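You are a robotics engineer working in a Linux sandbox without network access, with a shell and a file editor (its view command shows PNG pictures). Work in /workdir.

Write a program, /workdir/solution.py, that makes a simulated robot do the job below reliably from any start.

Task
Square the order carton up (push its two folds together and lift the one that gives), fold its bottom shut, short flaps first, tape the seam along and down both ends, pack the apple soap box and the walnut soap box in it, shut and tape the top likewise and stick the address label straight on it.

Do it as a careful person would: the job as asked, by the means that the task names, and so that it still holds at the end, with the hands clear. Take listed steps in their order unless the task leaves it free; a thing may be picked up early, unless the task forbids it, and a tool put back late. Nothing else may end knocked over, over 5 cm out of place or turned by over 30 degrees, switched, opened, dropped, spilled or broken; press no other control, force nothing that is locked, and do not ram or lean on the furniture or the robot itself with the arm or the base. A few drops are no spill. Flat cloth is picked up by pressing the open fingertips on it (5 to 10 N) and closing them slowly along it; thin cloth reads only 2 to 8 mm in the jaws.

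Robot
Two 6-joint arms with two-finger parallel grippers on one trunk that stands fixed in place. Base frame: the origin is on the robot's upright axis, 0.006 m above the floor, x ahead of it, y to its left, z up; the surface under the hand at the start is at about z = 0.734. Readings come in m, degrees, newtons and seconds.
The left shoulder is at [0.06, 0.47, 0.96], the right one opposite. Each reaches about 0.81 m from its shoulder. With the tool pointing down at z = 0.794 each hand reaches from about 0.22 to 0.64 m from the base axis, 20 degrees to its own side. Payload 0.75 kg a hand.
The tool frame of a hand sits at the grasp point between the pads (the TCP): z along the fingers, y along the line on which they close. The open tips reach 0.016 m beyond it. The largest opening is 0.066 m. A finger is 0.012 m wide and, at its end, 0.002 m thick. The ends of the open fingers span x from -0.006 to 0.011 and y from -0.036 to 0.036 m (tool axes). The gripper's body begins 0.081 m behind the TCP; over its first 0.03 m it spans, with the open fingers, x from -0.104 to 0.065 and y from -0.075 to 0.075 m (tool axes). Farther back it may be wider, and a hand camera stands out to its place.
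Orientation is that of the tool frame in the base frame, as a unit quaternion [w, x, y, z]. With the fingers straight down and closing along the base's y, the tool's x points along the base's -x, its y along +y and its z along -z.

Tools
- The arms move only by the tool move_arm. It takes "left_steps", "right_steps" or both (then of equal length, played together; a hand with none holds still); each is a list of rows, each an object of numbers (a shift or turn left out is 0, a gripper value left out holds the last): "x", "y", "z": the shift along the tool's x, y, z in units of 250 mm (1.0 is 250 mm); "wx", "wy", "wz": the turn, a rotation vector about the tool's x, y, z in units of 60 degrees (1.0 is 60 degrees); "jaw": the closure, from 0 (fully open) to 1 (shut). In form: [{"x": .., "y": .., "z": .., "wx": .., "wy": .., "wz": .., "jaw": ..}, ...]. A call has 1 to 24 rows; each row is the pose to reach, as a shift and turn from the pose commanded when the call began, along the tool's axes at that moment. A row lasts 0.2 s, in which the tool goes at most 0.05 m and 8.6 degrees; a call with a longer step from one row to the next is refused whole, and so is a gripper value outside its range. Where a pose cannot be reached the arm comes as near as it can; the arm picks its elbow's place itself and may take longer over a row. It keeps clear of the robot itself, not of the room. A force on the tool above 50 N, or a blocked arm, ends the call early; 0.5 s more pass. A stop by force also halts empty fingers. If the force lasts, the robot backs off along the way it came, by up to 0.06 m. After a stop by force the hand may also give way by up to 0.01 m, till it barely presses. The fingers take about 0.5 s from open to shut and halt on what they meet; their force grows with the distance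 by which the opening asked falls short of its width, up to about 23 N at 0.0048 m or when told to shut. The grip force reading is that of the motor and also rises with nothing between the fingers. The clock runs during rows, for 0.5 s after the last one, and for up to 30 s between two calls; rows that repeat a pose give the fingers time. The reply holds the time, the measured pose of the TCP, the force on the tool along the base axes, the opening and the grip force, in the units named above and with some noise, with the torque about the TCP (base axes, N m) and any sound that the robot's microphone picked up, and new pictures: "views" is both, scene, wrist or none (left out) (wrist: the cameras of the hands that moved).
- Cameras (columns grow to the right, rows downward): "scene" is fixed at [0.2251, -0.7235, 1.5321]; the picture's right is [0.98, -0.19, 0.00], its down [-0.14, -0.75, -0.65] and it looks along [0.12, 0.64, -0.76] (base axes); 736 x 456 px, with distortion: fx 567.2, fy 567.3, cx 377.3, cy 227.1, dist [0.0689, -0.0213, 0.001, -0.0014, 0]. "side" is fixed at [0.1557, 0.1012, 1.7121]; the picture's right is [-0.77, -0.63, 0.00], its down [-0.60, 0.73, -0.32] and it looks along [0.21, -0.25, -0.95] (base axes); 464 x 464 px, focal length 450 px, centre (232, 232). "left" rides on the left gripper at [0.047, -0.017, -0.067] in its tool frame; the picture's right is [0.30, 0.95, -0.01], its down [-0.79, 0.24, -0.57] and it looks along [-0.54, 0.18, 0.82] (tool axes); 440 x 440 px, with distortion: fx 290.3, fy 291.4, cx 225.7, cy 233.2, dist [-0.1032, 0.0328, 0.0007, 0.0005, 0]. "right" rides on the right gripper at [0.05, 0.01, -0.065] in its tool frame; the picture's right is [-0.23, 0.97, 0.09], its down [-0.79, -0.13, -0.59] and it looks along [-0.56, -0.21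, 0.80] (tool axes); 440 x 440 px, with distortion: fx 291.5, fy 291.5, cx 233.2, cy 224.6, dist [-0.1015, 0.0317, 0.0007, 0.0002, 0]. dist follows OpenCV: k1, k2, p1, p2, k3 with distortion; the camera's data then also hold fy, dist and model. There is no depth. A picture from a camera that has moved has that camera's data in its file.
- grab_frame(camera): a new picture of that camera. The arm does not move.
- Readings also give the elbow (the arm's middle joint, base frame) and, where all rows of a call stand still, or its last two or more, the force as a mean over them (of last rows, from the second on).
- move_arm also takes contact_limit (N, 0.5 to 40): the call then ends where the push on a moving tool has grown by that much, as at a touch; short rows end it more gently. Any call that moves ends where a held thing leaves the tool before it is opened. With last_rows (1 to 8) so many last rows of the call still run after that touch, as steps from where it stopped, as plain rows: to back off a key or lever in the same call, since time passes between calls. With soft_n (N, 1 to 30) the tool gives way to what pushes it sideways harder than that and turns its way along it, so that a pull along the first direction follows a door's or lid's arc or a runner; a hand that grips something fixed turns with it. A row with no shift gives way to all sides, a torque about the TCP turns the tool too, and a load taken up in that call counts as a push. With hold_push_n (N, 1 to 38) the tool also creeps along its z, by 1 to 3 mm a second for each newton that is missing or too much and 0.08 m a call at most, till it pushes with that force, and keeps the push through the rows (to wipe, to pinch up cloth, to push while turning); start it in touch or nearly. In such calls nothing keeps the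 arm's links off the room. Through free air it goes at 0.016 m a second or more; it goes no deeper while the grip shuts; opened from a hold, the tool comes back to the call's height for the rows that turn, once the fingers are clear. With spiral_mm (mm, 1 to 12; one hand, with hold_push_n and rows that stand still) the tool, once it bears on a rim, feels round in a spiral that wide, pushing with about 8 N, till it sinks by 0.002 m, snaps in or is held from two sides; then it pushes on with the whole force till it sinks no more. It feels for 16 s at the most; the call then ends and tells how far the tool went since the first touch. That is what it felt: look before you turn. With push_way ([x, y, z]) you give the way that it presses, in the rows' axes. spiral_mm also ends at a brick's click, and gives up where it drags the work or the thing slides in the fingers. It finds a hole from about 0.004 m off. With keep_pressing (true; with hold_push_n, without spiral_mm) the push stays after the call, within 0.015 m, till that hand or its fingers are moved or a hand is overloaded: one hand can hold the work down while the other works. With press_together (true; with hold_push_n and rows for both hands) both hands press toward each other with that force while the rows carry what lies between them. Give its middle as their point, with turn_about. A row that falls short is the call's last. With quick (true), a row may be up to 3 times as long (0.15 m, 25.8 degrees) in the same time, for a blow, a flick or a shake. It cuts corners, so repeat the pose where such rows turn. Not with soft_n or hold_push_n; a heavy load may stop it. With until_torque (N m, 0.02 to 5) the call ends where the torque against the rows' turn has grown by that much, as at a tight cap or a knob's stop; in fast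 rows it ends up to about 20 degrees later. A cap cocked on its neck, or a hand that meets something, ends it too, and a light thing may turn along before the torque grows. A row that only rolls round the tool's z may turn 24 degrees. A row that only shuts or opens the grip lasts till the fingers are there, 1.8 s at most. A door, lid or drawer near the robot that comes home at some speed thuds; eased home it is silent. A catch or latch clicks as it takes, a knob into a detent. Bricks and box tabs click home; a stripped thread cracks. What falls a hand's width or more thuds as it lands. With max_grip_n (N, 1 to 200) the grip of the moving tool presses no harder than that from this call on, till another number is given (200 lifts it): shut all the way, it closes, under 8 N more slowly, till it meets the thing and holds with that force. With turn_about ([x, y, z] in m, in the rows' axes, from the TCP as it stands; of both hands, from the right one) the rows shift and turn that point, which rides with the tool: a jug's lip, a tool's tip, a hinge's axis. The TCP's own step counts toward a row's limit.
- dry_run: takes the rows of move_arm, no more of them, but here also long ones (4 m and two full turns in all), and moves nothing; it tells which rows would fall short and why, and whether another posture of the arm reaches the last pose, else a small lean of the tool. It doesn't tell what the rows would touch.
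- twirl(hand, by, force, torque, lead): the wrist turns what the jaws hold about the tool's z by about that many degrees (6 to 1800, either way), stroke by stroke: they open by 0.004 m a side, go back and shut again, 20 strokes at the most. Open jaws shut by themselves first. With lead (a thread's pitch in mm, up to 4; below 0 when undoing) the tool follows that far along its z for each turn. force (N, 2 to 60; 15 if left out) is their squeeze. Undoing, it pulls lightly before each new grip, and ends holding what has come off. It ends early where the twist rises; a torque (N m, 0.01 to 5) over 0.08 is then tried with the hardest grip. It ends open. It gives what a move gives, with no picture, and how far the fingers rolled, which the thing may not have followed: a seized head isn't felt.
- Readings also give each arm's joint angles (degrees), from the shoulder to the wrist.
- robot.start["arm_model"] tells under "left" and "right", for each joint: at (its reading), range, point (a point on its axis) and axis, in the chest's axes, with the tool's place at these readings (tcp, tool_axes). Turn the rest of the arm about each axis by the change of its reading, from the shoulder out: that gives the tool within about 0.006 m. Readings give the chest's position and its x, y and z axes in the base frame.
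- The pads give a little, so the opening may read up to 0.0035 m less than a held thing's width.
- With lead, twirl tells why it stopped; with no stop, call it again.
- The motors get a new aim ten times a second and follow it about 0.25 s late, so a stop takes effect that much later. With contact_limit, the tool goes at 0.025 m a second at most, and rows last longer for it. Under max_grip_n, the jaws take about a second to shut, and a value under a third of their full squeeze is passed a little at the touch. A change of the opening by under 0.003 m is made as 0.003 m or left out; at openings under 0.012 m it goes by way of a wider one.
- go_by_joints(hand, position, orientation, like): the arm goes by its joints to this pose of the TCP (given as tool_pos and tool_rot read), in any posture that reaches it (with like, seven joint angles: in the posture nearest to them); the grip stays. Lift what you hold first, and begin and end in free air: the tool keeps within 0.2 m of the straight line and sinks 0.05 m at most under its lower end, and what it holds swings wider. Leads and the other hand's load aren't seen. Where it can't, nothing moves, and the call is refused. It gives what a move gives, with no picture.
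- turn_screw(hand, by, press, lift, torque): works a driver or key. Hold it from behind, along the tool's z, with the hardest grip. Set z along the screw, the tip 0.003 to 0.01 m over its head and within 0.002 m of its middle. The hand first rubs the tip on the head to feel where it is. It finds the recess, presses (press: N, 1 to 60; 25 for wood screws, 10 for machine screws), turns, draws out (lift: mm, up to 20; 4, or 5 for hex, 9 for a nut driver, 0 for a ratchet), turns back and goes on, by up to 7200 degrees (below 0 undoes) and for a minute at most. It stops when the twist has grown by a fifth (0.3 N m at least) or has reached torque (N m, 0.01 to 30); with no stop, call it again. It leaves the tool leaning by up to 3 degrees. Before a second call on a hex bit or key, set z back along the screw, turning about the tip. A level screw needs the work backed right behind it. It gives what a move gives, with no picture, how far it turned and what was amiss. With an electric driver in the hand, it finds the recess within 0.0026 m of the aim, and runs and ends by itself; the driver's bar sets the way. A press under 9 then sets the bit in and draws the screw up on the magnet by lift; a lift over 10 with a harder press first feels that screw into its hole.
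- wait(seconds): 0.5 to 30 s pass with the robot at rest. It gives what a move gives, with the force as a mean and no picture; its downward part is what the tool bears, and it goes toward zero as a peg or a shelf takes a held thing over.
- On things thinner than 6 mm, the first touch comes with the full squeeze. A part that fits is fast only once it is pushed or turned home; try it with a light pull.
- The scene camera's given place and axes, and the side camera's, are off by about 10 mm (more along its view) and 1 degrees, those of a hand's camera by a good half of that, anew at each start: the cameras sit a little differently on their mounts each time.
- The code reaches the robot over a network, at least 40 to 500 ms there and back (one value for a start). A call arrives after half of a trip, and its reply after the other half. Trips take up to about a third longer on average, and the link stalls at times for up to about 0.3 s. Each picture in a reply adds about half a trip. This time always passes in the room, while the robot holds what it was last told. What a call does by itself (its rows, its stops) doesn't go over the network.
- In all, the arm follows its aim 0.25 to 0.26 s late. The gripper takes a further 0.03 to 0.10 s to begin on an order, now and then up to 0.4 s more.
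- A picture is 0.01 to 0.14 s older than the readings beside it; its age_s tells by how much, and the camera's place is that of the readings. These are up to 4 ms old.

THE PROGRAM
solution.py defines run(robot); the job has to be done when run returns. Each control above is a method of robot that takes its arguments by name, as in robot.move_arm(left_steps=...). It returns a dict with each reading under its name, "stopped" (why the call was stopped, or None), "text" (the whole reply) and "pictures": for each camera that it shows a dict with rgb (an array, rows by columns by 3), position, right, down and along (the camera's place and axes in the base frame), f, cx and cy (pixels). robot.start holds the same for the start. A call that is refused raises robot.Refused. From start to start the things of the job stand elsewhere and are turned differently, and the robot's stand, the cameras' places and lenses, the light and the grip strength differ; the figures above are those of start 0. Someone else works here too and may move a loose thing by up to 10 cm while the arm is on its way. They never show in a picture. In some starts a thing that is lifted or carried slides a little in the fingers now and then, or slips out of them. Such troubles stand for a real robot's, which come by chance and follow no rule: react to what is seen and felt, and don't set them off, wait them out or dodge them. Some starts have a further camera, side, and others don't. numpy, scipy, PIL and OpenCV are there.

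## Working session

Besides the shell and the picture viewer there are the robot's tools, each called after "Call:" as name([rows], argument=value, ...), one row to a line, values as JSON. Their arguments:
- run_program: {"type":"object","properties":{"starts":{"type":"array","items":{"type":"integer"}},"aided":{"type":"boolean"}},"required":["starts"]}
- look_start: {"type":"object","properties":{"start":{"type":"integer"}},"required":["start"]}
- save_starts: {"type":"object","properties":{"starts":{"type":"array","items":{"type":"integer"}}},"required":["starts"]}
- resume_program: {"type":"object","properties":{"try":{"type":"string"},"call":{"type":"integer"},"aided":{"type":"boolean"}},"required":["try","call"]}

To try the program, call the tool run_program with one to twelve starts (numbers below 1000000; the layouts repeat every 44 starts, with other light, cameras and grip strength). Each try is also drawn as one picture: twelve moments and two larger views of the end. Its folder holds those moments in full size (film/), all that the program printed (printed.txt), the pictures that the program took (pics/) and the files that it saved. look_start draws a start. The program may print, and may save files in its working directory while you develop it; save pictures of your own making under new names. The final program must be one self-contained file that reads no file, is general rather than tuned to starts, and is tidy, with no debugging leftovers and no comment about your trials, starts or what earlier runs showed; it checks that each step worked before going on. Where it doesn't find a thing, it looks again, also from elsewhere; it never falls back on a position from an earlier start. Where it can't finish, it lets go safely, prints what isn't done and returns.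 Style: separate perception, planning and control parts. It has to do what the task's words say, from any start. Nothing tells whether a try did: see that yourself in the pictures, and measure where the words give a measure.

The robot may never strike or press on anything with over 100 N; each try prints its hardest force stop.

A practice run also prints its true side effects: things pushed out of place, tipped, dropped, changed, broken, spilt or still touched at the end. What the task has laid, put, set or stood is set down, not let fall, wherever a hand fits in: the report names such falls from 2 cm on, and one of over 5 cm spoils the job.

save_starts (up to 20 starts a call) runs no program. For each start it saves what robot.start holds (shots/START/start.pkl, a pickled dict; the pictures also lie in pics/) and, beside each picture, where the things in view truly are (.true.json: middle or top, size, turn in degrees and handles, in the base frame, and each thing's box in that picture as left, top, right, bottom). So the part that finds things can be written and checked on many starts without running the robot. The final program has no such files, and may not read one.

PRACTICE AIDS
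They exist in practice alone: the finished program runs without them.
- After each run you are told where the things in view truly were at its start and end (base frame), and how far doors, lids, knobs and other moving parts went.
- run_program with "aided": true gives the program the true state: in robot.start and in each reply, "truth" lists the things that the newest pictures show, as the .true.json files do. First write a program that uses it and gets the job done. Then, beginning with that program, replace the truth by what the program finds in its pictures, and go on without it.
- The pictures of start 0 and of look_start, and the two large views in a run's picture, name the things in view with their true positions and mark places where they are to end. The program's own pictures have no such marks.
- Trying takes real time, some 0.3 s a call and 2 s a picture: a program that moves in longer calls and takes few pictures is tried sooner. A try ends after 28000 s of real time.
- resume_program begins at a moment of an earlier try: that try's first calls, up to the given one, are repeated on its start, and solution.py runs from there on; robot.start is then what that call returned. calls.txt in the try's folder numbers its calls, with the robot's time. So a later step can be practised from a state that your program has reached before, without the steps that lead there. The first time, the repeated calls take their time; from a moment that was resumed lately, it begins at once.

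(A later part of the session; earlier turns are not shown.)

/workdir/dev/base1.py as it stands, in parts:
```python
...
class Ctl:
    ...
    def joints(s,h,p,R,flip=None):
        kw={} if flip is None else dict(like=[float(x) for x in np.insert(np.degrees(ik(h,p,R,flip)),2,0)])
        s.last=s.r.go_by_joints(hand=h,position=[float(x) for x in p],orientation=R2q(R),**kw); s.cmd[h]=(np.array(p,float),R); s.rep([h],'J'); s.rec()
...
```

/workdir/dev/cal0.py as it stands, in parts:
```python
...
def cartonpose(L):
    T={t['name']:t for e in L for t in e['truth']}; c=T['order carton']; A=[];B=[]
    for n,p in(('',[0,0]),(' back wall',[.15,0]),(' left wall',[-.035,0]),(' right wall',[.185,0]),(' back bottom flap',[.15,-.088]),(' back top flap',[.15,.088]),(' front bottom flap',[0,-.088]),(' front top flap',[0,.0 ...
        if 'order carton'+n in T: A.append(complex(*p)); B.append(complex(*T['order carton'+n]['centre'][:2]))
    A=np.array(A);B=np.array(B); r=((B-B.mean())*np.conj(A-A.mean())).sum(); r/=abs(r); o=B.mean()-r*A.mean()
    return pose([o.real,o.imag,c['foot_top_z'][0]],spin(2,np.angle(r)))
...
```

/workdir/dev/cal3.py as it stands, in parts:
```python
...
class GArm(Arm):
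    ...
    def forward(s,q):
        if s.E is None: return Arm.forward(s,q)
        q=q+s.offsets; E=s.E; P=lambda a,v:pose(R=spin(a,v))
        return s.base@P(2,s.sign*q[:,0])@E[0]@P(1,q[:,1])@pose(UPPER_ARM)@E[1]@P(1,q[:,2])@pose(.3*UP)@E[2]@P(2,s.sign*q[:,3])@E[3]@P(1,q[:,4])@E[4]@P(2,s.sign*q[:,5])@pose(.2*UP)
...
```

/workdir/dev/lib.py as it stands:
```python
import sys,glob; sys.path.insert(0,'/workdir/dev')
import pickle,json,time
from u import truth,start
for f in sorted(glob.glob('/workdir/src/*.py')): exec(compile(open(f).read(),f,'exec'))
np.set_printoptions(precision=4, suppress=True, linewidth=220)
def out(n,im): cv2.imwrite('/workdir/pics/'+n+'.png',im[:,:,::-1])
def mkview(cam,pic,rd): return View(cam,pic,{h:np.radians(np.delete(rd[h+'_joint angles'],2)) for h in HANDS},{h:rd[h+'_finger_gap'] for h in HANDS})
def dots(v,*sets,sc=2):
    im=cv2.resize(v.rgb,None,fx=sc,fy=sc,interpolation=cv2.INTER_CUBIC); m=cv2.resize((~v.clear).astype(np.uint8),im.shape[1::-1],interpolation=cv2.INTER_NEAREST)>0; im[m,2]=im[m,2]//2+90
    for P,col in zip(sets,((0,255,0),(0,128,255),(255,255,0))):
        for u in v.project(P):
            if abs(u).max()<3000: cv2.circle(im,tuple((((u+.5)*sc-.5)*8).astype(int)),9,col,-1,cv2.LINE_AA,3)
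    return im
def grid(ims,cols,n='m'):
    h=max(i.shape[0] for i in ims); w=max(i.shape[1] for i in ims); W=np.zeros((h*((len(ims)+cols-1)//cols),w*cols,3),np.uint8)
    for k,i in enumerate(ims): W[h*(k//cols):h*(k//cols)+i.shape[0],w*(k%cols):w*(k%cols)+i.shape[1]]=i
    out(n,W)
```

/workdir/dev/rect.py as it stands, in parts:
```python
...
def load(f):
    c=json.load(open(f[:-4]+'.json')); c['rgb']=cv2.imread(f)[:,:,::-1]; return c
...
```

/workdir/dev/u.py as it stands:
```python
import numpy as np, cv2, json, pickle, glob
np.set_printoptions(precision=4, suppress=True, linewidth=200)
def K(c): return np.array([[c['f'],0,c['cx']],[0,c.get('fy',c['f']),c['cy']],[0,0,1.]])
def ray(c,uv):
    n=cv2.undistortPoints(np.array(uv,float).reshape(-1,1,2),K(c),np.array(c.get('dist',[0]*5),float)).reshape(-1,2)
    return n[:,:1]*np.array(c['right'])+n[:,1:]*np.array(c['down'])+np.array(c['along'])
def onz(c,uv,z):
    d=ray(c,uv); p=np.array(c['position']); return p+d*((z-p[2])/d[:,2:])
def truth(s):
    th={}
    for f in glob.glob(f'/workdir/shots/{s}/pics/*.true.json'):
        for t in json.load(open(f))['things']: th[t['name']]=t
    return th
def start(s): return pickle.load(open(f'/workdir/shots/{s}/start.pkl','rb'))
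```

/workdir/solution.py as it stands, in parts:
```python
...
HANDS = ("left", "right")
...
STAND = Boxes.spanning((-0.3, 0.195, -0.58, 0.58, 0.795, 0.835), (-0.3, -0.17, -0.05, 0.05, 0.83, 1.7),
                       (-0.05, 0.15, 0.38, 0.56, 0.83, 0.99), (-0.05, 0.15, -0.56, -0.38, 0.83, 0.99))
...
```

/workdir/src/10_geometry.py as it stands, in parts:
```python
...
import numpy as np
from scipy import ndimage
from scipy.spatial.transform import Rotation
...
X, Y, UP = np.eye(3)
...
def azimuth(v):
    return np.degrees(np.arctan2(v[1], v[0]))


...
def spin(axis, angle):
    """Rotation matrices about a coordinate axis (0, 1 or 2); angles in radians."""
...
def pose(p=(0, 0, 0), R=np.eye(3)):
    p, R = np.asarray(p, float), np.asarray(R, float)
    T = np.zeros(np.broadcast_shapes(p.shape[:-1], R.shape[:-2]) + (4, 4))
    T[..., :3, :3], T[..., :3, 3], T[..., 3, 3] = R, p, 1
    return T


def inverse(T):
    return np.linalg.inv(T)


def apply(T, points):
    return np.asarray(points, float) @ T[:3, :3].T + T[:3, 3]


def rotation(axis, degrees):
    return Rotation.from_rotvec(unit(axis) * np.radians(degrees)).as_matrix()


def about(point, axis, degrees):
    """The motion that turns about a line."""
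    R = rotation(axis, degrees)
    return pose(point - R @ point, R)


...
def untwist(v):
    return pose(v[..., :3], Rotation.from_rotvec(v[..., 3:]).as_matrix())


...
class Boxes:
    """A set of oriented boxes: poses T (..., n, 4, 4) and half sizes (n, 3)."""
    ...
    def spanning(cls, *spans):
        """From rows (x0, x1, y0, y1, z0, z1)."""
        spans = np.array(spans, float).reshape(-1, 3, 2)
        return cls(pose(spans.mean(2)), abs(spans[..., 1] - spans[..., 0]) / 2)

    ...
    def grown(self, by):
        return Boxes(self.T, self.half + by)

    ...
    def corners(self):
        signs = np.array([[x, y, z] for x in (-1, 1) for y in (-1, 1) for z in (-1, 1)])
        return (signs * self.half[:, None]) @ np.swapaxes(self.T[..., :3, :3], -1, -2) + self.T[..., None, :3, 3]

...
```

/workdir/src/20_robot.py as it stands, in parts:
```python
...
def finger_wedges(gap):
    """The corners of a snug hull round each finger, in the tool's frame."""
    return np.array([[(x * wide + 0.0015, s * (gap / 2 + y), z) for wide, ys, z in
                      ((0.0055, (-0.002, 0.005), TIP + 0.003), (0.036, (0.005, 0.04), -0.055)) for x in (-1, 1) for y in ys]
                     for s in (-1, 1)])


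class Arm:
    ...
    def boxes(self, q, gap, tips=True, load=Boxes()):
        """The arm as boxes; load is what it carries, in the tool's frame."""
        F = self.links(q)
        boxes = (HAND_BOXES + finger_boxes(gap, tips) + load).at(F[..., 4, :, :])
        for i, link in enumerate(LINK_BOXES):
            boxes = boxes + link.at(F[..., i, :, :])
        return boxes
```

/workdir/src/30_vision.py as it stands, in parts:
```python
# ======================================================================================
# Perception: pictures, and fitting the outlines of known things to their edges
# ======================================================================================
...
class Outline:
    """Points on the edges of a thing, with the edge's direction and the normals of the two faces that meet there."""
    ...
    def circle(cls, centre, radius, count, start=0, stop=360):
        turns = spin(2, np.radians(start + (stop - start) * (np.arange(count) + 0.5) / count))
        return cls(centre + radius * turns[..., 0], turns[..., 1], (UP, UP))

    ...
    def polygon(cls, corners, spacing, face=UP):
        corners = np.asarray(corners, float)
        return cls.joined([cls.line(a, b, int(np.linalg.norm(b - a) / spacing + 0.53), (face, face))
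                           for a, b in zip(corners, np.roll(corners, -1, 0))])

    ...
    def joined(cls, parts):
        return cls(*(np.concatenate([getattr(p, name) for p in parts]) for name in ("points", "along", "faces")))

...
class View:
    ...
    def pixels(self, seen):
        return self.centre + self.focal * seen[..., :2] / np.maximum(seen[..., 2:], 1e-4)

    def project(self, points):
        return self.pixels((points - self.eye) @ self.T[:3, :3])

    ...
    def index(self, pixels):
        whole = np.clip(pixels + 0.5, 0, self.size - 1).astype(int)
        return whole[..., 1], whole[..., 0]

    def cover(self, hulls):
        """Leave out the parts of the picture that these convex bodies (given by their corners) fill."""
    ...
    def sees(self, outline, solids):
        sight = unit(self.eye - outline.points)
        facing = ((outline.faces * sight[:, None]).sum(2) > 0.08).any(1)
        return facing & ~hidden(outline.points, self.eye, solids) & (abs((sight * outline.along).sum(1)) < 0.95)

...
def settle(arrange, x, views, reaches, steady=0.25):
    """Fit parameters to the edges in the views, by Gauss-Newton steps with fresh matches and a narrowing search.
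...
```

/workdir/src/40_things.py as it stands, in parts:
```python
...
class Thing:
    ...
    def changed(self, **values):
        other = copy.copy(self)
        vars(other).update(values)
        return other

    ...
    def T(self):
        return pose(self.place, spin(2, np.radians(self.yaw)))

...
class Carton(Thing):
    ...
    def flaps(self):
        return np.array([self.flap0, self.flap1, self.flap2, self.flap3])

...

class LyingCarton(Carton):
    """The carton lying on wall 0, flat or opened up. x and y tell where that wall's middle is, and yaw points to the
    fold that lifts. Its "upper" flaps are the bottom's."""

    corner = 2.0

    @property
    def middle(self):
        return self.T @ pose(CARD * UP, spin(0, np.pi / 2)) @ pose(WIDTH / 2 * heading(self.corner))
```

View /workdir/pics/m.png

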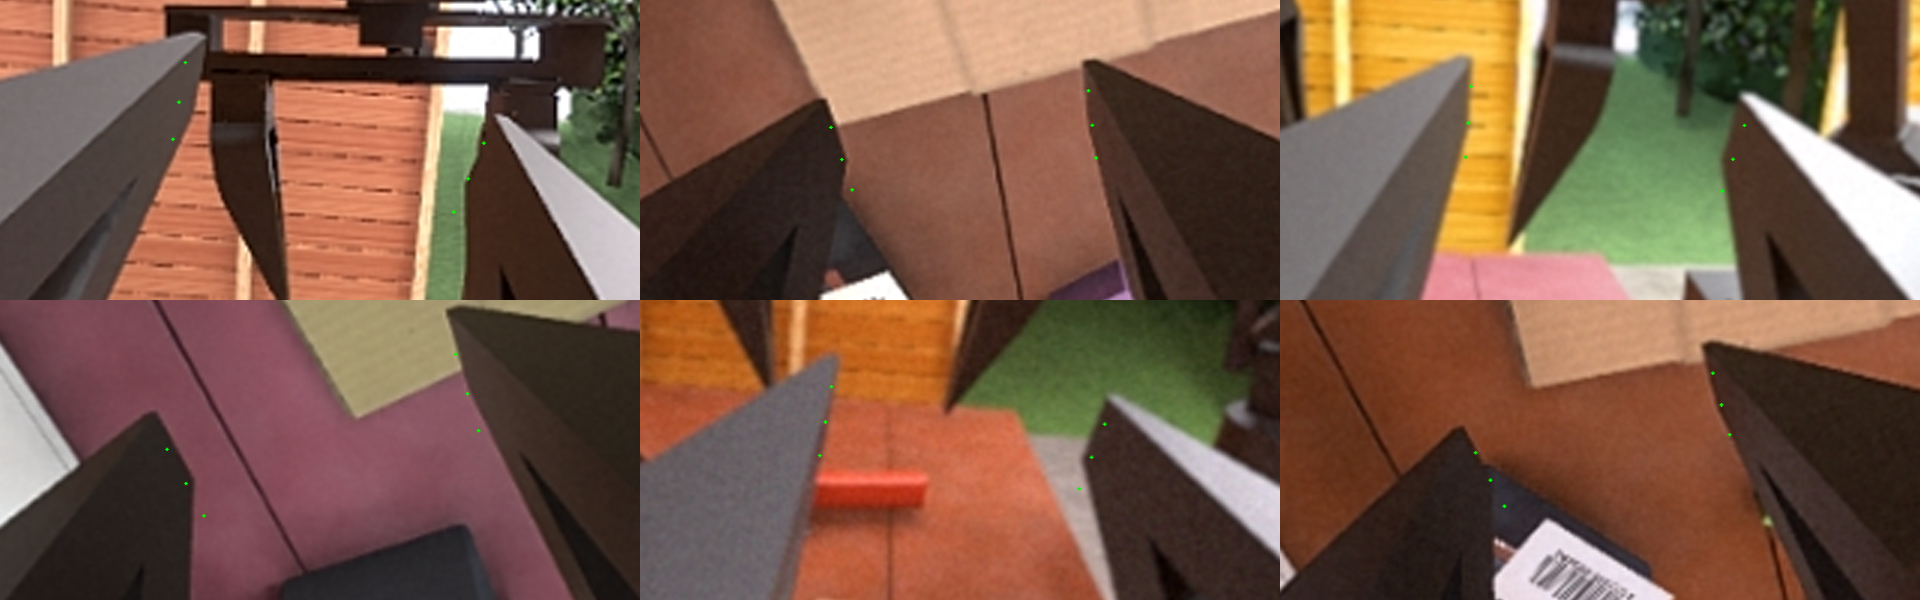

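```bash
cd /workdir
cat >> src/40_things.py <<'E'


class Soap(Thing):
    """A soap box; size is its extent along its own x and y and upward."""

    size = (0.08, 0.054, 0.03)

    def solids(self):
        return Boxes((self.T @ pose(self.size[2] / 2 * UP))[None], np.array([self.size]) / 2)

    def outline(self):
        box = self.solids()
        return Outline.box(box.half[0], 0.005).at(box.T[0])


class Feeder(Thing):
    """The label feeder; the label sticks out along its -y."""

    top, label_front = 0.0755, -0.083
    local_solids = Boxes.spanning((-0.06, 0.06, -0.059, 0.059, 0, 0.075), (-0.038, 0.038, -0.083, -0.059, 0.0745, 0.0755))
    local_outline = Outline.joined([Outline.box(local_solids.half[0], 0.007).at(local_solids.T[0]), Outline.polygon(
        [(-0.038, -0.083, 0.0755), (0.038, -0.083, 0.0755), (0.038, 0.031, 0.0755), (-0.038, 0.031, 0.0755)], 0.006)])


class Leaflet(Thing):
    """The instruction sheet, which leans back along its y."""

    sheet = pose((0, -0.0965, 0), spin(0, np.radians(62.5)))
    local_solids = Boxes.spanning((-0.21, 0.21, 0, 0.297, -0.004, 0)).at(sheet)
    local_outline = Outline.polygon([(-0.21, 0, 0), (0.21, 0, 0), (0.21, 0.297, 0), (-0.21, 0.297, 0)], 0.012).at(sheet)


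class Gun(Thing):
    """The tape gun, lying on its side plate. Its x runs from the handle's end to the roller."""

    roller = np.array([0.141, -0.05, 0.031])
    local_solids = Boxes.spanning((-0.153, -0.02, -0.0285, -0.0065, 0.012, 0.046), (0, 0.08, -0.033, 0.046, 0, 0.054),
                                  (0.08, 0.153, -0.06, -0.025, 0, 0.05))
    local_outline = Outline.joined([Outline.circle((0.04, 0.0065, 0.055), 0.056, 44), Outline.circle((0.04, 0.0065, 0.055), 0.038, 30),
                                    Outline.circle((0.141, -0.05, 0.056), 0.0125, 10), Outline.box(local_solids.half[0], 0.007).at(local_solids.T[0])])
E
cat > src/50_perception.py <<'E'


# ======================================================================================
# Perception: finding things, and calibrating arms and cameras on them
# ======================================================================================

CHANCE = 0.35  # the support that an outline gets from edges that have nothing to do with it


def spread(half, step):
    count = int(half / step + 0.5)
    return np.arange(-count, count + 1) * step


def agreement(thing, views, reach=2.0, part=slice(None)):
    """How well the views bear the thing's outline out (0 to 1), and how many of its points are in sight."""
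    outline, solids, support, count = thing.outline()[part], thing.solids(), 0.0, 0
    for view in views:
        borne, clear = view.support(*view.normals(outline[view.sees(outline, solids)]), reach)
        support, count = support + borne.sum(), count + clear.sum()
    return support / max(count, 1), count


def evidence(thing, views, reach=2.0, part=slice(None)):
    share, count = agreement(thing, views, reach, part)
    return (share - 0.2) * count


def scan(variants, views, half, step, keep=4):
    """Slide each variant of a thing over the table, half (x, y) to either side; gives the best distinct finds."""
    shifts = np.stack(np.meshgrid(spread(half[0], step), spread(half[1], step), [0.0]), -1)[:, :, 0]
    finds = []
    for thing in variants:
        outline, solids, score = thing.outline(), thing.solids(), np.zeros(shifts.shape[:2])
        for view in views:
            shown = outline[view.sees(outline, solids)]
            every = len(shown.points) // 130 + 1
            points = (shown.points[::every] + shifts[:, :, None]).astype(np.float32)
            at = view.project(points)
            normals = (view.project(points + 1e-3 * shown.along[::every]) - at)[..., ::-1] * [-1, 1]
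            support, clear = view.support(at, normals, 1.5 + step * view.focal[0] / np.linalg.norm(view.eye - thing.place))
            score += every * (support - CHANCE * clear).sum(2)
        peaks = np.argwhere(score == ndimage.maximum_filter(score, 3))
        for i, j in sorted(peaks, key=lambda p: -score[p[0], p[1]])[:keep]:
            finds.append((score[i, j], thing.changed(x=thing.x + shifts[i, j, 0], y=thing.y + shifts[i, j, 1])))
    best = []
    for _, thing in sorted(finds, key=lambda find: -find[0]):
        if len(best) < keep and all(apart(thing, other) > 1.3 * step for other in best):
            best.append(thing)
    return best


def apart(thing, other):
    """How far two states of a thing are from each other, at the most."""
    return np.linalg.norm(thing.solids().corners() - other.solids().corners(), axis=-1).max()


def refine(thing, views, reaches=(5, 3, 2, 1.3, 1), **doubts):
    """Fit the thing's place, and further values that are named with their doubt, to the views."""
    doubts = {"x": 0.01, "y": 0.01, "yaw": 5, **doubts}
    cameras = [view.T for view in views]

    def moved(x):
        return thing.changed(**{name: getattr(thing, name) + doubt * step for (name, doubt), step in zip(doubts.items(), x)})

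    return moved(settle(lambda x: (moved(x).outline(), moved(x).solids(), cameras), np.zeros(len(doubts)), views, reaches))


def locate(variants, views, half, step, keep=4, **doubts):
    return max((refine(thing, views, **doubts) for thing in scan(variants, views, half, step, keep)),
               key=lambda thing: evidence(thing, views))


def turned(thing, half, step):
    return [thing.changed(yaw=thing.yaw + by) for by in spread(half, step)]


class Calibration:
    """What the readings get wrong: each arm's base and joint zeros, and how each camera sits."""

    ARM = np.r_[[0.006] * 3, [0.008] * 3, np.radians([1.2, 1, 1, 4, 2.5, 4])]
    HAND_CAMERA = np.r_[0.004, 0.004, 0.007, [0.008] * 3]
    FIXED_CAMERA = np.r_[0.008, 0.008, 0.015, [0.015] * 3]

    def __init__(self, cameras):
        self.cameras = list(cameras)
        self.arms = {hand: Arm(hand) for hand in HANDS}
        self.adopt(np.zeros(24 + 6 * len(self.cameras)))

    def adopt(self, x):
        self.x = x
        for arm, errors in zip(self.arms.values(), x[:24].reshape(2, 12) * self.ARM):
            arm.base, arm.offsets = pose(arm.shoulder) @ untwist(errors[:6]), errors[6:]
        doubts = [self.HAND_CAMERA if name in HANDS else self.FIXED_CAMERA for name in self.cameras]
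        self.mounts = dict(zip(self.cameras, untwist(x[24:].reshape(-1, 6) * doubts)))

    def true_poses(self, views):
        poses = np.array([view.given @ self.mounts[view.name] for view in views])
        for hand, arm in self.arms.items():
            own = [k for k, view in enumerate(views) if view.name == hand]
            if own:
                q = np.array([views[k].joints[hand] for k in own])
                poses[own] = arm.forward(q) @ inverse(Arm(hand).forward(q)) @ poses[own]
        return poses

    def prepare(self, view, margin=0.008, also=Boxes()):
        """Put a view's camera where it truly is, and leave the robot out of its picture."""
        view.T = self.true_poses([view])[0]
        hulls = [STAND.grown(0.004).corners(), also.corners()]
        for hand, arm in self.arms.items():
            q, gap = view.joints[hand], view.gaps[hand]
            own = hand == view.name
            hulls.append(apply(arm.forward(q), finger_wedges(gap)) if own else arm.boxes(q, gap).grown(margin).corners())
        view.cover(np.concatenate(hulls))
        return view

    def improve(self, things, views, reaches, steady=0.15):
        """Fit the errors, the table's height and the places of the things to the views, all together."""
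        count = len(self.x)

        def moved(x):
            steps = x[count + 1:].reshape(-1, 3) * (0.03, 0.03, 5)
            return [thing.changed(x=thing.x + dx, y=thing.y + dy, yaw=thing.yaw + turn, table=things[0].table + 0.03 * x[count])
                    for thing, (dx, dy, turn) in zip(things, steps)]

        def arrange(x):
            self.adopt(x[:count])
            now = moved(x)
            return Outline.joined([thing.outline() for thing in now]), sum((thing.solids() for thing in now), Boxes()), self.true_poses(views)

        return moved(settle(arrange, np.r_[self.x, np.zeros(1 + 3 * len(things))], views, reaches, steady))

    def rough(self, carton, views):
        """A first calibration, from fitting each view's camera to the flat carton on its own."""
        poses = [pose_over(carton, view) for view in views]
        weights = np.array([np.clip(evidence(carton, [view]) / 30, 0, 1) for view in views])
        marks = carton.outline().points[::40]

        def sights(cameras):
            return (marks - cameras[:, None, :3, 3]) @ cameras[:, :3, :3]

        wanted = sights(np.array(poses))

        def misfit(x):
            self.adopt(x[4:])
            cameras = pose(x[:3] * 0.02) @ about(carton.place, UP, x[3] * 2) @ self.true_poses(views)
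            off = (sights(cameras) - wanted).reshape(len(views), -1) / (0.004 * np.sqrt(len(marks)))
            size = (off * off).sum(1, keepdims=True) + 1e-9
            return np.r_[x, (2 * weights[:, None] * off * np.sqrt(6 * np.log1p(size / 6) / size)).ravel()]

        x = least_squares(misfit, np.zeros(4 + len(self.x))).x
        self.adopt(x[4:])
        place = carton.place - x[:3] * 0.02
        return carton.changed(x=place[0], y=place[1], table=place[2], yaw=carton.yaw - x[3] * 2)


def pose_over(thing, view):
    """Find a camera's pose from a thing in its picture, though its reading may be off by ten degrees."""
    outline, solids = thing.outline(), thing.solids()
    shown = outline[view.sees(outline, solids)][::3]
    span = 11 if view.name in HANDS else 2
    turns = np.stack(np.meshgrid(spread(span, 1), spread(span, 1), spread(span, 2.5)), -1).reshape(-1, 3)
    turns = Rotation.from_rotvec(np.radians(turns)).as_matrix()
    support, clear = view.support(view.pixels((shown.points - view.eye) @ view.T[:3, :3] @ turns), view.normals(shown)[1], 7)
    start = view.T @ pose(R=turns[(support - CHANCE * clear).sum(1).argmax()])
    settle(lambda x: (outline, solids, [start @ untwist(x * np.repeat([0.006, 0.03], 3))]), np.zeros(6), [view], (6, 4, 3, 2, 1.3, 1))
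    return view.T
E
sed -i 's/^from scipy import ndimage$/from scipy import ndimage\nfrom scipy.optimize import least_squares\nfrom scipy.sparse.csgraph import shortest_path/' src/10_geometry.py
cat > dev/cal4.py <<'E'
from lib import *
from cal0 import cartonpose
for s in(3,5,7):
    L=pickle.load(open(f'/workdir/runs/041_start{s}/log.pkl','rb')); C=cartonpose(L); t0=time.time()
    cal=Calibration({e['cam'] for e in L}); F=[cal.prepare(mkview(e['cam'],e['pic'],e['read']),.025) for e in L[:4] if e['cam'] not in HANDS]
    box=locate(turned(LyingCarton(.39,-.13,-90,.74),35,3.5),F[:1],(.2,.24),.012,table=.02); print(s,vars(box),agreement(box,F[:1]),time.time()-t0)
    V=F+[cal.prepare(mkview(e['cam'],e['pic'],e['read']),.025) for e in L if 'Q' in e]
    box=cal.rough(box,V); print(' rough',vars(box),time.time()-t0)
    for v in V: cal.prepare(v)
    box,=cal.improve([box],V,(3,2,1.5,1,1)); print(' fine',vars(box),'true',C[:3,3],azimuth(C[:,0]),time.time()-t0); print(np.array([agreement(box,[v])[0] for v in V]).round(2))
    for v in V: v._distances=None
    pickle.dump((cal.cameras,cal.x,vars(box)),open(f'/workdir/dev/cal{s}.pkl','wb'))
E
cd dev; python3 cal4.py
```

```text
3 {'x': np.float64(0.38078251066532953), 'y': np.float64(-0.07782632329392714), 'yaw': np.float64(-82.88698822729248), 'table': np.float64(0.7496424739800087)} (np.float64(0.3984600117332057), np.int64(304)) 0.7625360488891602
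 rough {'x': np.float64(0.3930709282525684), 'y': np.float64(-0.08452024039965075), 'yaw': np.float64(-82.05797714748763), 'table': np.float64(0.7371833463574544)} 5.6088738441467285
 fine {'x': np.float64(0.3961208507332844), 'y': np.float64(-0.08622129589418134), 'yaw': np.float64(-81.62988593754667), 'table': np.float64(0.736754599864682)} true [ 0.4032 -0.0847  0.737 ] -81.65323259883546 6.506713628768921
[0.46 0.69 0.52 0.28 0.36 0.25 0.27 0.23 0.51 0.44 0.36 0.48 0.31 0.46 0.36 0.61 0.36 0.45 0.45 0.41 0.35 0.4  0.28 0.38 0.21 0.52 0.42 0.36 0.4  0.37 0.36 0.42 0.44 0.38]
5 {'x': np.float64(0.34868251748698625), 'y': np.float64(-0.1128326684354449), 'yaw': np.float64(-81.7248876396566), 'table': np.float64(0.7442971360010225)} (np.float64(0.6777076134314903), np.int64(390)) 0.683504581451416
 rough {'x': np.float64(0.34906709953323967), 'y': np.float64(-0.10936423544684908), 'yaw': np.float64(-80.69466660223742), 'table': np.float64(0.7365497497584657)} 5.1126415729522705
 fine {'x': np.float64(0.3480091917934119), 'y': np.float64(-0.10689146928542803), 'yaw': np.float64(-80.95899108976992), 'table': np.float64(0.7374596229009541)} true [ 0.3533 -0.1076  0.734 ] -81.21781972404746 5.924661636352539
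[0.68 0.63 0.55 0.42 0.35 0.46 0.32 0.38 0.44 0.39 0.51 0.36 0.42 0.43 0.41 0.4  0.44 0.36 0.58 0.62 0.49 0.39 0.41 0.39 0.36 0.5  0.41 0.53 0.49 0.45 0.4  0.51 0.4  0.62]
7 {'x': np.float64(0.2717962832505811), 'y': np.float64(-0.15197396935494706), 'yaw': np.float64(-96.369884584841), 'table': np.float64(0.741866427198025)} (np.float64(0.5876908572214954), np.int64(106)) 0.6235387325286865
 rough {'x': np.float64(0.29121747807938525), 'y': np.float64(-0.13139270883962004), 'yaw': np.float64(-95.33766051755893), 'table': np.float64(0.735812675069584)} 5.811190843582153
 fine {'x': np.float64(0.29876951577990707), 'y': np.float64(-0.12592181836044658), 'yaw': np.float64(-95.62768082561986), 'table': np.float64(0.7379325830297029)} true [ 0.35   -0.1257  0.748 ] -96.14266025621914 6.6172497272491455
[0.57 0.51 0.18 0.02 0.   0.04 0.03 0.   0.08 0.09 0.06 0.   0.02 0.03 0.01 0.03 0.11 0.04 0.   0.   0.09 0.19 0.11 0.06 0.08 0.01 0.33 0.23 0.   0.01 0.17 0.27 0.24 0.01]
```

```bash
cd /workdir && python3 - <<'E'
s=open('src/40_things.py').read()
a=s.index('    def outline(self):\n        T, local'); b=s.index('class LyingCarton')
s=s[:a]+'''    def outline(self):
        """The panels' edges; where one panel runs on flat into the next, the edge faces nowhere."""
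        T, local = self.solids().T[self.panel_of], self.local_outline
        R = np.swapaxes(T[:, :3, :3], 1, 2)
        rim, wall, level = local.faces.sum(1), self.panel_of % 4, self.panel_of // 4
        bend = np.full(len(rim), 90.0)
        bend = np.where(rim[:, 2] == np.choose(level, [1, -1, 9]), abs(self.flaps[wall]), bend)
        bend = np.where(rim[:, 2] == np.choose(level, [-1, 9, 1]), self.below, bend)
        bend = np.where((level == 0) & (rim[:, 0] == (-1) ** wall), self.corner, bend)
        return Outline((local.points[:, None] @ R)[:, 0] + T[:, :3, 3], (local.along[:, None] @ R)[:, 0],
                       local.faces @ R * (bend > 20)[:, None, None])


'''+s[b:]
open('src/40_things.py','w').write(s)
E
cat > dev/th0.py <<'E'
from lib import *
s=5; L=pickle.load(open(f'/workdir/runs/041_start{s}/log.pkl','rb')); cams,x,b=pickle.load(open(f'cal{s}.pkl','rb')); cal=Calibration(cams); cal.adopt(x)
V=[cal.prepare(mkview(e['cam'],e['pic'],e['read'])) for e in L if e['cam'] in HANDS]; T={t['name']:t for e in L for t in e['truth']}; ims=[]
for n,C,r in(('carton leaflet',Leaflet,.3),('label feeder',Feeder,.11),('red tape gun',Gun,.17)):
    t=C(*T[n]['centre'][:2],T[n]['yaw'],b['table']); W=sorted(V,key=lambda v:-agreement(t,[v])[1]/np.linalg.norm(v.eye-t.place)**.7)[:6]; t=refine(t,W); print(n,vars(t),agreement(t,W))
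    for v in W[:4]:
        o=t.outline(); c=o.points.mean(0); R=int(r*290/np.linalg.norm(v.eye-c)*1.15); sc=240/R; im=dots(v,o.points[v.sees(o,t.solids())],sc=sc); u=(v.project(c)*sc).astype(int)
        ims.append(cv2.copyMakeBorder(im,540,540,540,540,0)[u[1]+300:u[1]+780,u[0]+300:u[0]+780])
grid(ims,4)
E
cd dev; python3 th0.py
```

```text
carton leaflet {'x': np.float64(0.7035333261680754), 'y': np.float64(-0.18292718335857455), 'yaw': np.float64(-86.41392542004007), 'table': np.float64(0.7374596229009541)} (np.float64(0.8053585923369675), np.int64(311))
label feeder {'x': np.float64(0.4742722884680867), 'y': np.float64(0.16262542025190593), 'yaw': np.float64(-85.86674023542227), 'table': np.float64(0.7374596229009541)} (np.float64(0.36520103992762903), np.int64(964))
red tape gun {'x': np.float64(0.38204643726656123), 'y': np.float64(-0.479519357269656), 'yaw': np.float64(56.01026188914185), 'table': np.float64(0.7374596229009541)} (np.float64(0.4933630499288944), np.int64(857))
```

View /workdir/pics/m.png

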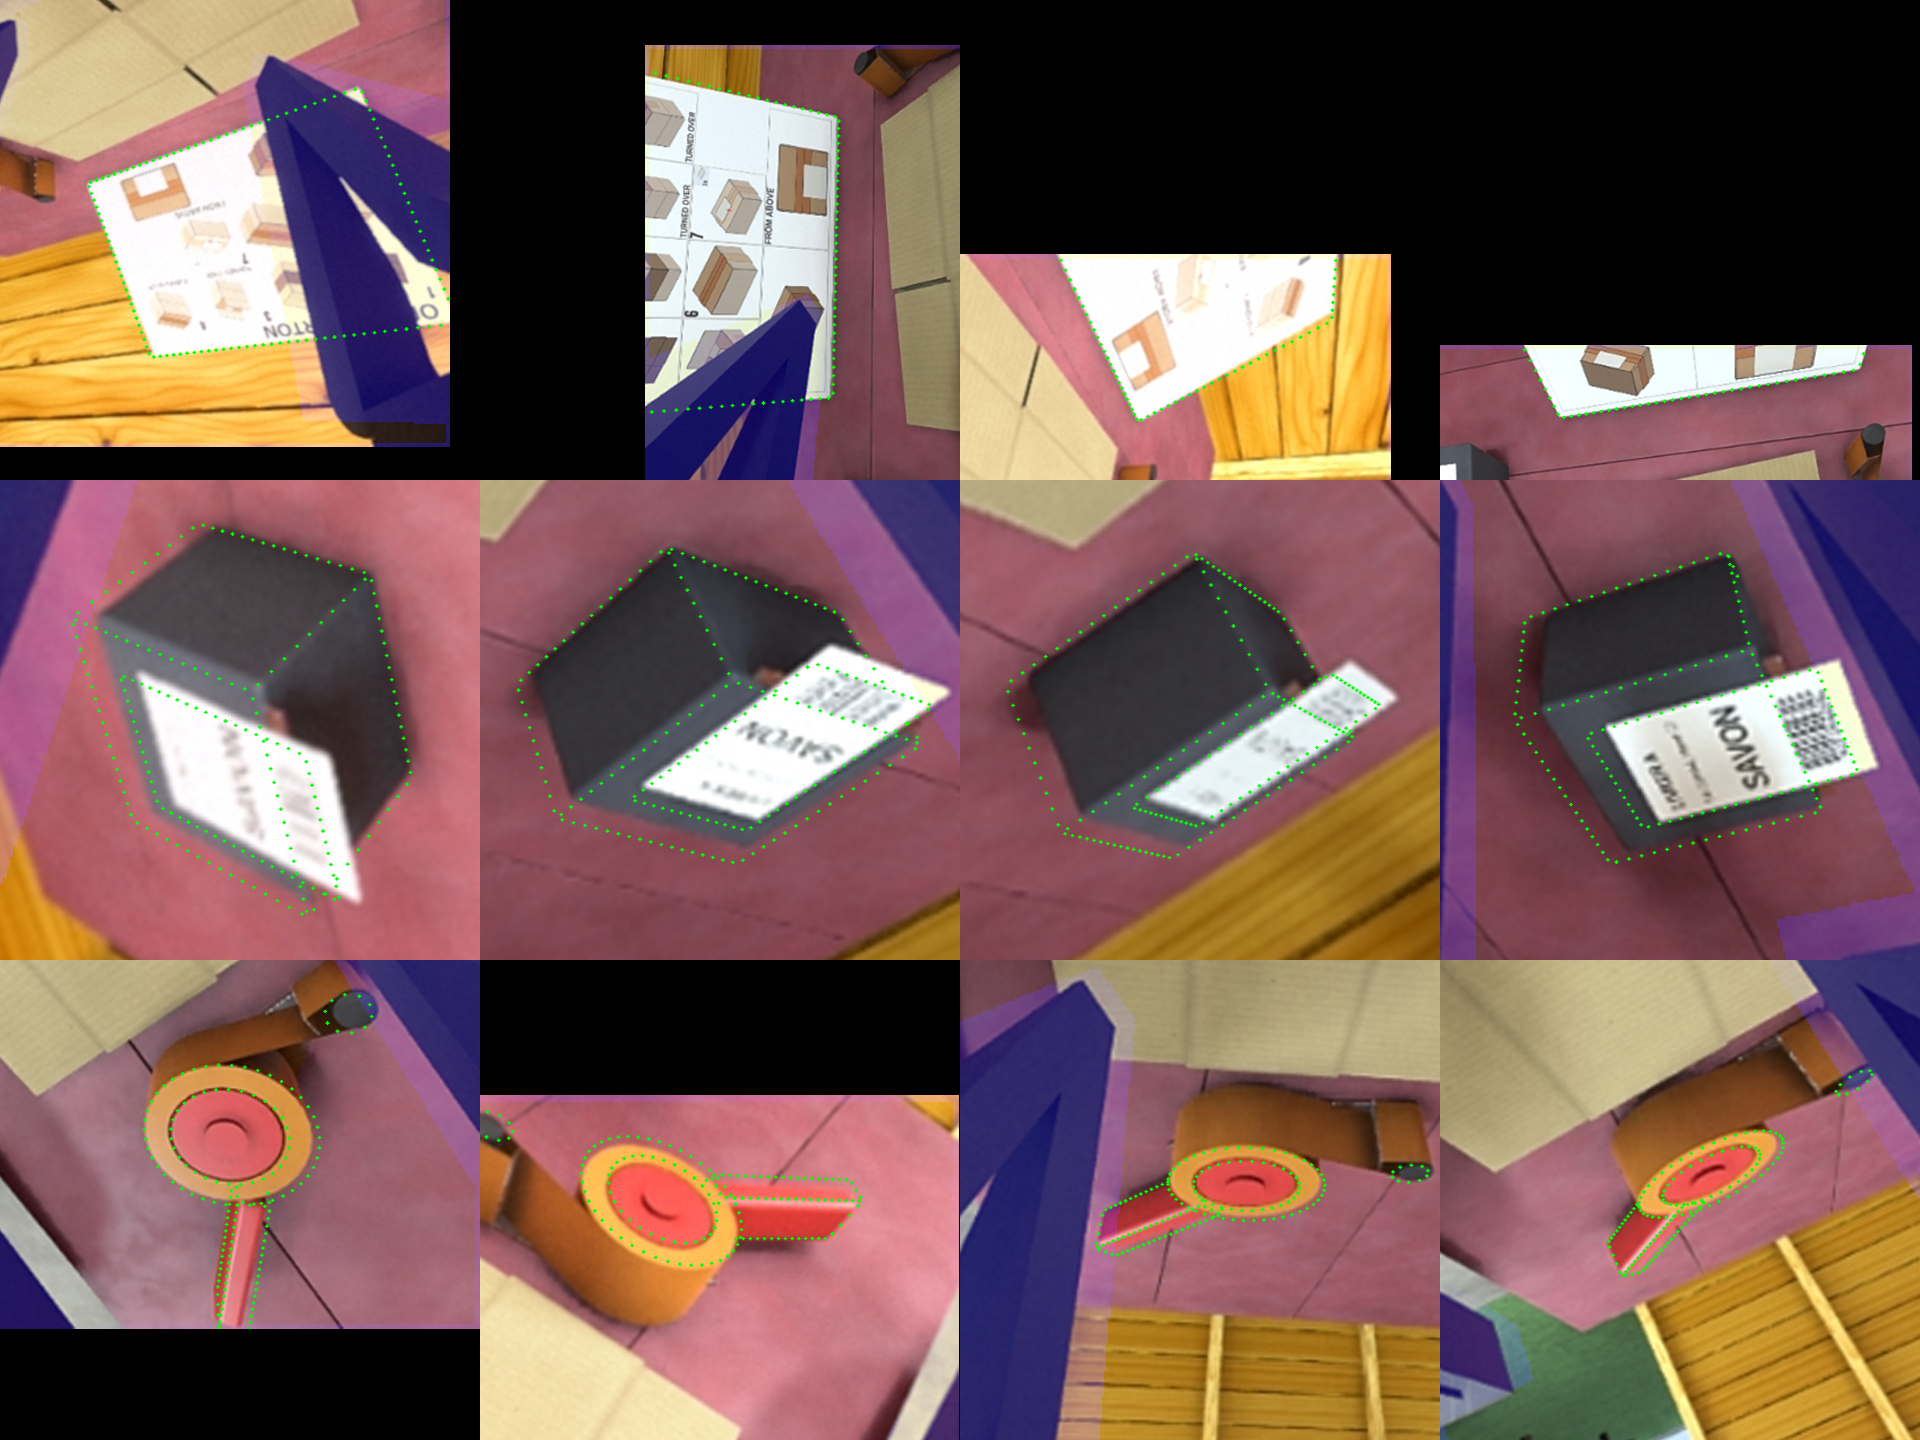

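```bash
cd /workdir && cat > dev/th1.py <<'E'
from lib import *
class G(Gun):
    R,r,zt,rx,ry,rz,h0,hy,hw,z0,z1,tx,ty=.056,.038,.055,.141,-.05,.056,-.153,-.0175,.010,.012,.046,.06,.058
    def solids(s): return Boxes.spanning((s.h0,-.02,s.hy-s.hw,s.hy+s.hw,s.z0,s.z1),(0,.08,-.033,.046,0,s.zt-.002)).at(s.T)
    def outline(s):
        b=s.solids(); return Outline.joined([Outline.joined([Outline.circle((.04,.0065,s.zt),s.R,44),Outline.circle((.04,.0065,s.zt),s.r,30),Outline.circle((s.rx,s.ry,s.rz),.0125,14)]).at(s.T),Outline.box(b.half[0],.006).at(b.T[0])])
class F(Feeder):
    w,y0,y1,z,lz,lw,l1=.06,-.051,.059,.075,.0755,.038,.031
    def solids(s): return Boxes.spanning((-s.w,s.w,s.y0,s.y1,0,s.z),(-.038,.038,-.083,-.05,s.lz-.002,s.lz-.001)).at(s.T)
    def outline(s):
        b=s.solids(); return Outline.joined([Outline.box(b.half[0],.007).at(b.T[0]),Outline.polygon([(-s.lw,-.083,s.lz),(s.lw,-.083,s.lz),(s.lw,s.l1,s.lz),(-s.lw,s.l1,s.lz)],.006).at(s.T)])
for s in(3,5):
    L=pickle.load(open(f'/workdir/runs/041_start{s}/log.pkl','rb')); cams,x,b=pickle.load(open(f'cal{s}.pkl','rb')); cal=Calibration(cams); cal.adopt(x)
    V=[cal.prepare(mkview(e['cam'],e['pic'],e['read'])) for e in L if e['cam'] in HANDS]; T={t['name']:t for e in L for t in e['truth']}
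    T.setdefault('red tape gun',dict(centre=[.504,-.495,.766],yaw=11))
    for n,C,ps in(('label feeder',F,'w y0 y1 z lz lw l1'),('red tape gun',G,'R r zt rx ry rz h0 hw z0 z1')):
        t=C(T[n]['centre'][0]-.006,T[n]['centre'][1],T[n]['yaw'],b['table']); W=sorted(V,key=lambda v:-agreement(t,[v])[1]/np.linalg.norm(v.eye-t.place)**.7)[:14]; t=refine(t,W,(3,2)); t=refine(t,W,(2,1.5,1,1),**{p:.003 for p in ps.split()}); print(T[n]['centre'],T[n]['yaw'],{k:round(float(v),4) for k,v in vars(t).items()},agreement(t,W))
E
cd dev; python3 th1.py
```

```text
[0.558, 0.146, 0.775] -75.0 {'x': 0.549, 'y': 0.142, 'yaw': -74.6077, 'table': 0.7368, 'w': 0.0585, 'y0': -0.0482, 'y1': 0.0573, 'z': 0.0727, 'lz': 0.0747, 'lw': 0.0384, 'l1': 0.0316} (np.float64(0.6920866478864689), np.int64(1673))
[0.504, -0.495, 0.766] 11.0 {'x': 0.4937, 'y': -0.497, 'yaw': 12.1746, 'table': 0.7368, 'R': 0.0541, 'r': 0.037, 'zt': 0.0546, 'rx': 0.1408, 'ry': -0.0525, 'rz': 0.0571, 'h0': -0.15, 'hw': 0.0085, 'z0': 0.0129, 'z1': 0.0439} (np.float64(0.6166443656660954), np.int64(1787))
[0.472, 0.161, 0.771] -87.0 {'x': 0.4653, 'y': 0.1626, 'yaw': -86.4335, 'table': 0.7375, 'w': 0.0603, 'y0': -0.0491, 'y1': 0.0581, 'z': 0.0708, 'lz': 0.0736, 'lw': 0.0393, 'l1': 0.0329} (np.float64(0.6872704841423563), np.int64(1444))
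[0.387, -0.478, 0.763] 54.0 {'x': 0.3801, 'y': -0.4786, 'yaw': 55.2009, 'table': 0.7375, 'R': 0.0545, 'r': 0.0375, 'zt': 0.0531, 'rx': 0.1436, 'ry': -0.0543, 'rz': 0.0541, 'h0': -0.1496, 'hw': 0.0084, 'z0': 0.0134, 'z1': 0.0474} (np.float64(0.659189487792702), np.int64(1831))
```

```bash
cd /workdir && python3 - <<'E'
s=open('src/40_things.py').read()
s=s.replace("(-0.06, 0.06, -0.059, 0.059, 0, 0.075), (-0.038, 0.038, -0.083, -0.059, 0.0745, 0.0755)","(-0.0595, 0.0595, -0.049, 0.058, 0, 0.073), (-0.038, 0.038, -0.083, -0.049, 0.0735, 0.075)")
a=s.index('    local_solids = Boxes.spanning((-0.153')
s=s[:a]+'''    local_solids = Boxes.spanning((-0.152, -0.012, -0.0265, -0.0085, 0.013, 0.046), (0.11, 0.152, -0.06, -0.022, 0, 0.053))
    for corner in (0, 60, 120):
        local_solids += Boxes.spanning((-0.047, 0.047, -0.027, 0.027, 0, 0.054)).at(pose((0.038, 0.0075, 0), rotation(UP, corner)))
    local_outline = Outline.joined([Outline.circle((0.038, 0.0075, 0.055), 0.0545, 44), Outline.circle((0.038, 0.0075, 0.055), 0.0375, 30),
                                    Outline.circle((0.141, -0.05, 0.056), 0.0125, 10),
                                    Outline.box(local_solids.half[0], 0.007).at(local_solids.T[0])])
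'''
open('src/40_things.py','w').write(s)
E
cat > dev/col.py <<'E'
from lib import *
W=np.full((800,1600,3),255,np.uint8); fr=[]
for s in range(40):
    st=start(s); T=truth(s)
    for f in glob.glob(f'/workdir/shots/{s}/pics/*.true.json'):
        cam=f.split('_')[-1].split('.')[0]; rgb=st['pictures'][cam]['rgb']
        for t in json.load(open(f))['things']:
            if 'box' not in t or t['name'] not in('apple soap box','walnut soap box','order carton back wall','label feeder','red tape gun'): continue
            l,tp,r,b=t['box']
            if min(l,tp)<0 or r>rgb.shape[1] or b>rgb.shape[0] or cam in HANDS: continue
            px=cv2.blur(rgb,(2,2))[tp:b,l:r].reshape(-1,3); px=px[np.random.permutation(len(px))[:150]]; L=np.log(px+15.)
            for p,c in zip(L,px): cv2.circle(W,(int(1100+(p[1]-p[0])*750),int(250-(p[2]-p[1])*400)),1,tuple(map(int,c)),-1)
    fr+=[t['size'] for n,t in T.items() if 'soap' in n]+[[t['tilt']] for n,t in T.items() if 'soap' in n]
for a in np.arange(-1.4,.7,.2): W[::4,int(1100+a*750)]=0; cv2.putText(W,'%.1f'%a,(int(1100+a*750),12),0,.4,(0,0,0))
for a in np.arange(-1.2,.61,.2): W[int(250-a*400),::4]=0; cv2.putText(W,'%.1f'%a,(0,int(250-a*400)),0,.4,(0,0,0))
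out('m',W); print(set(map(tuple,fr)))
E
cd dev; python3 col.py
```

```text
{(0,), (0.08, 0.054, 0.03)}
```

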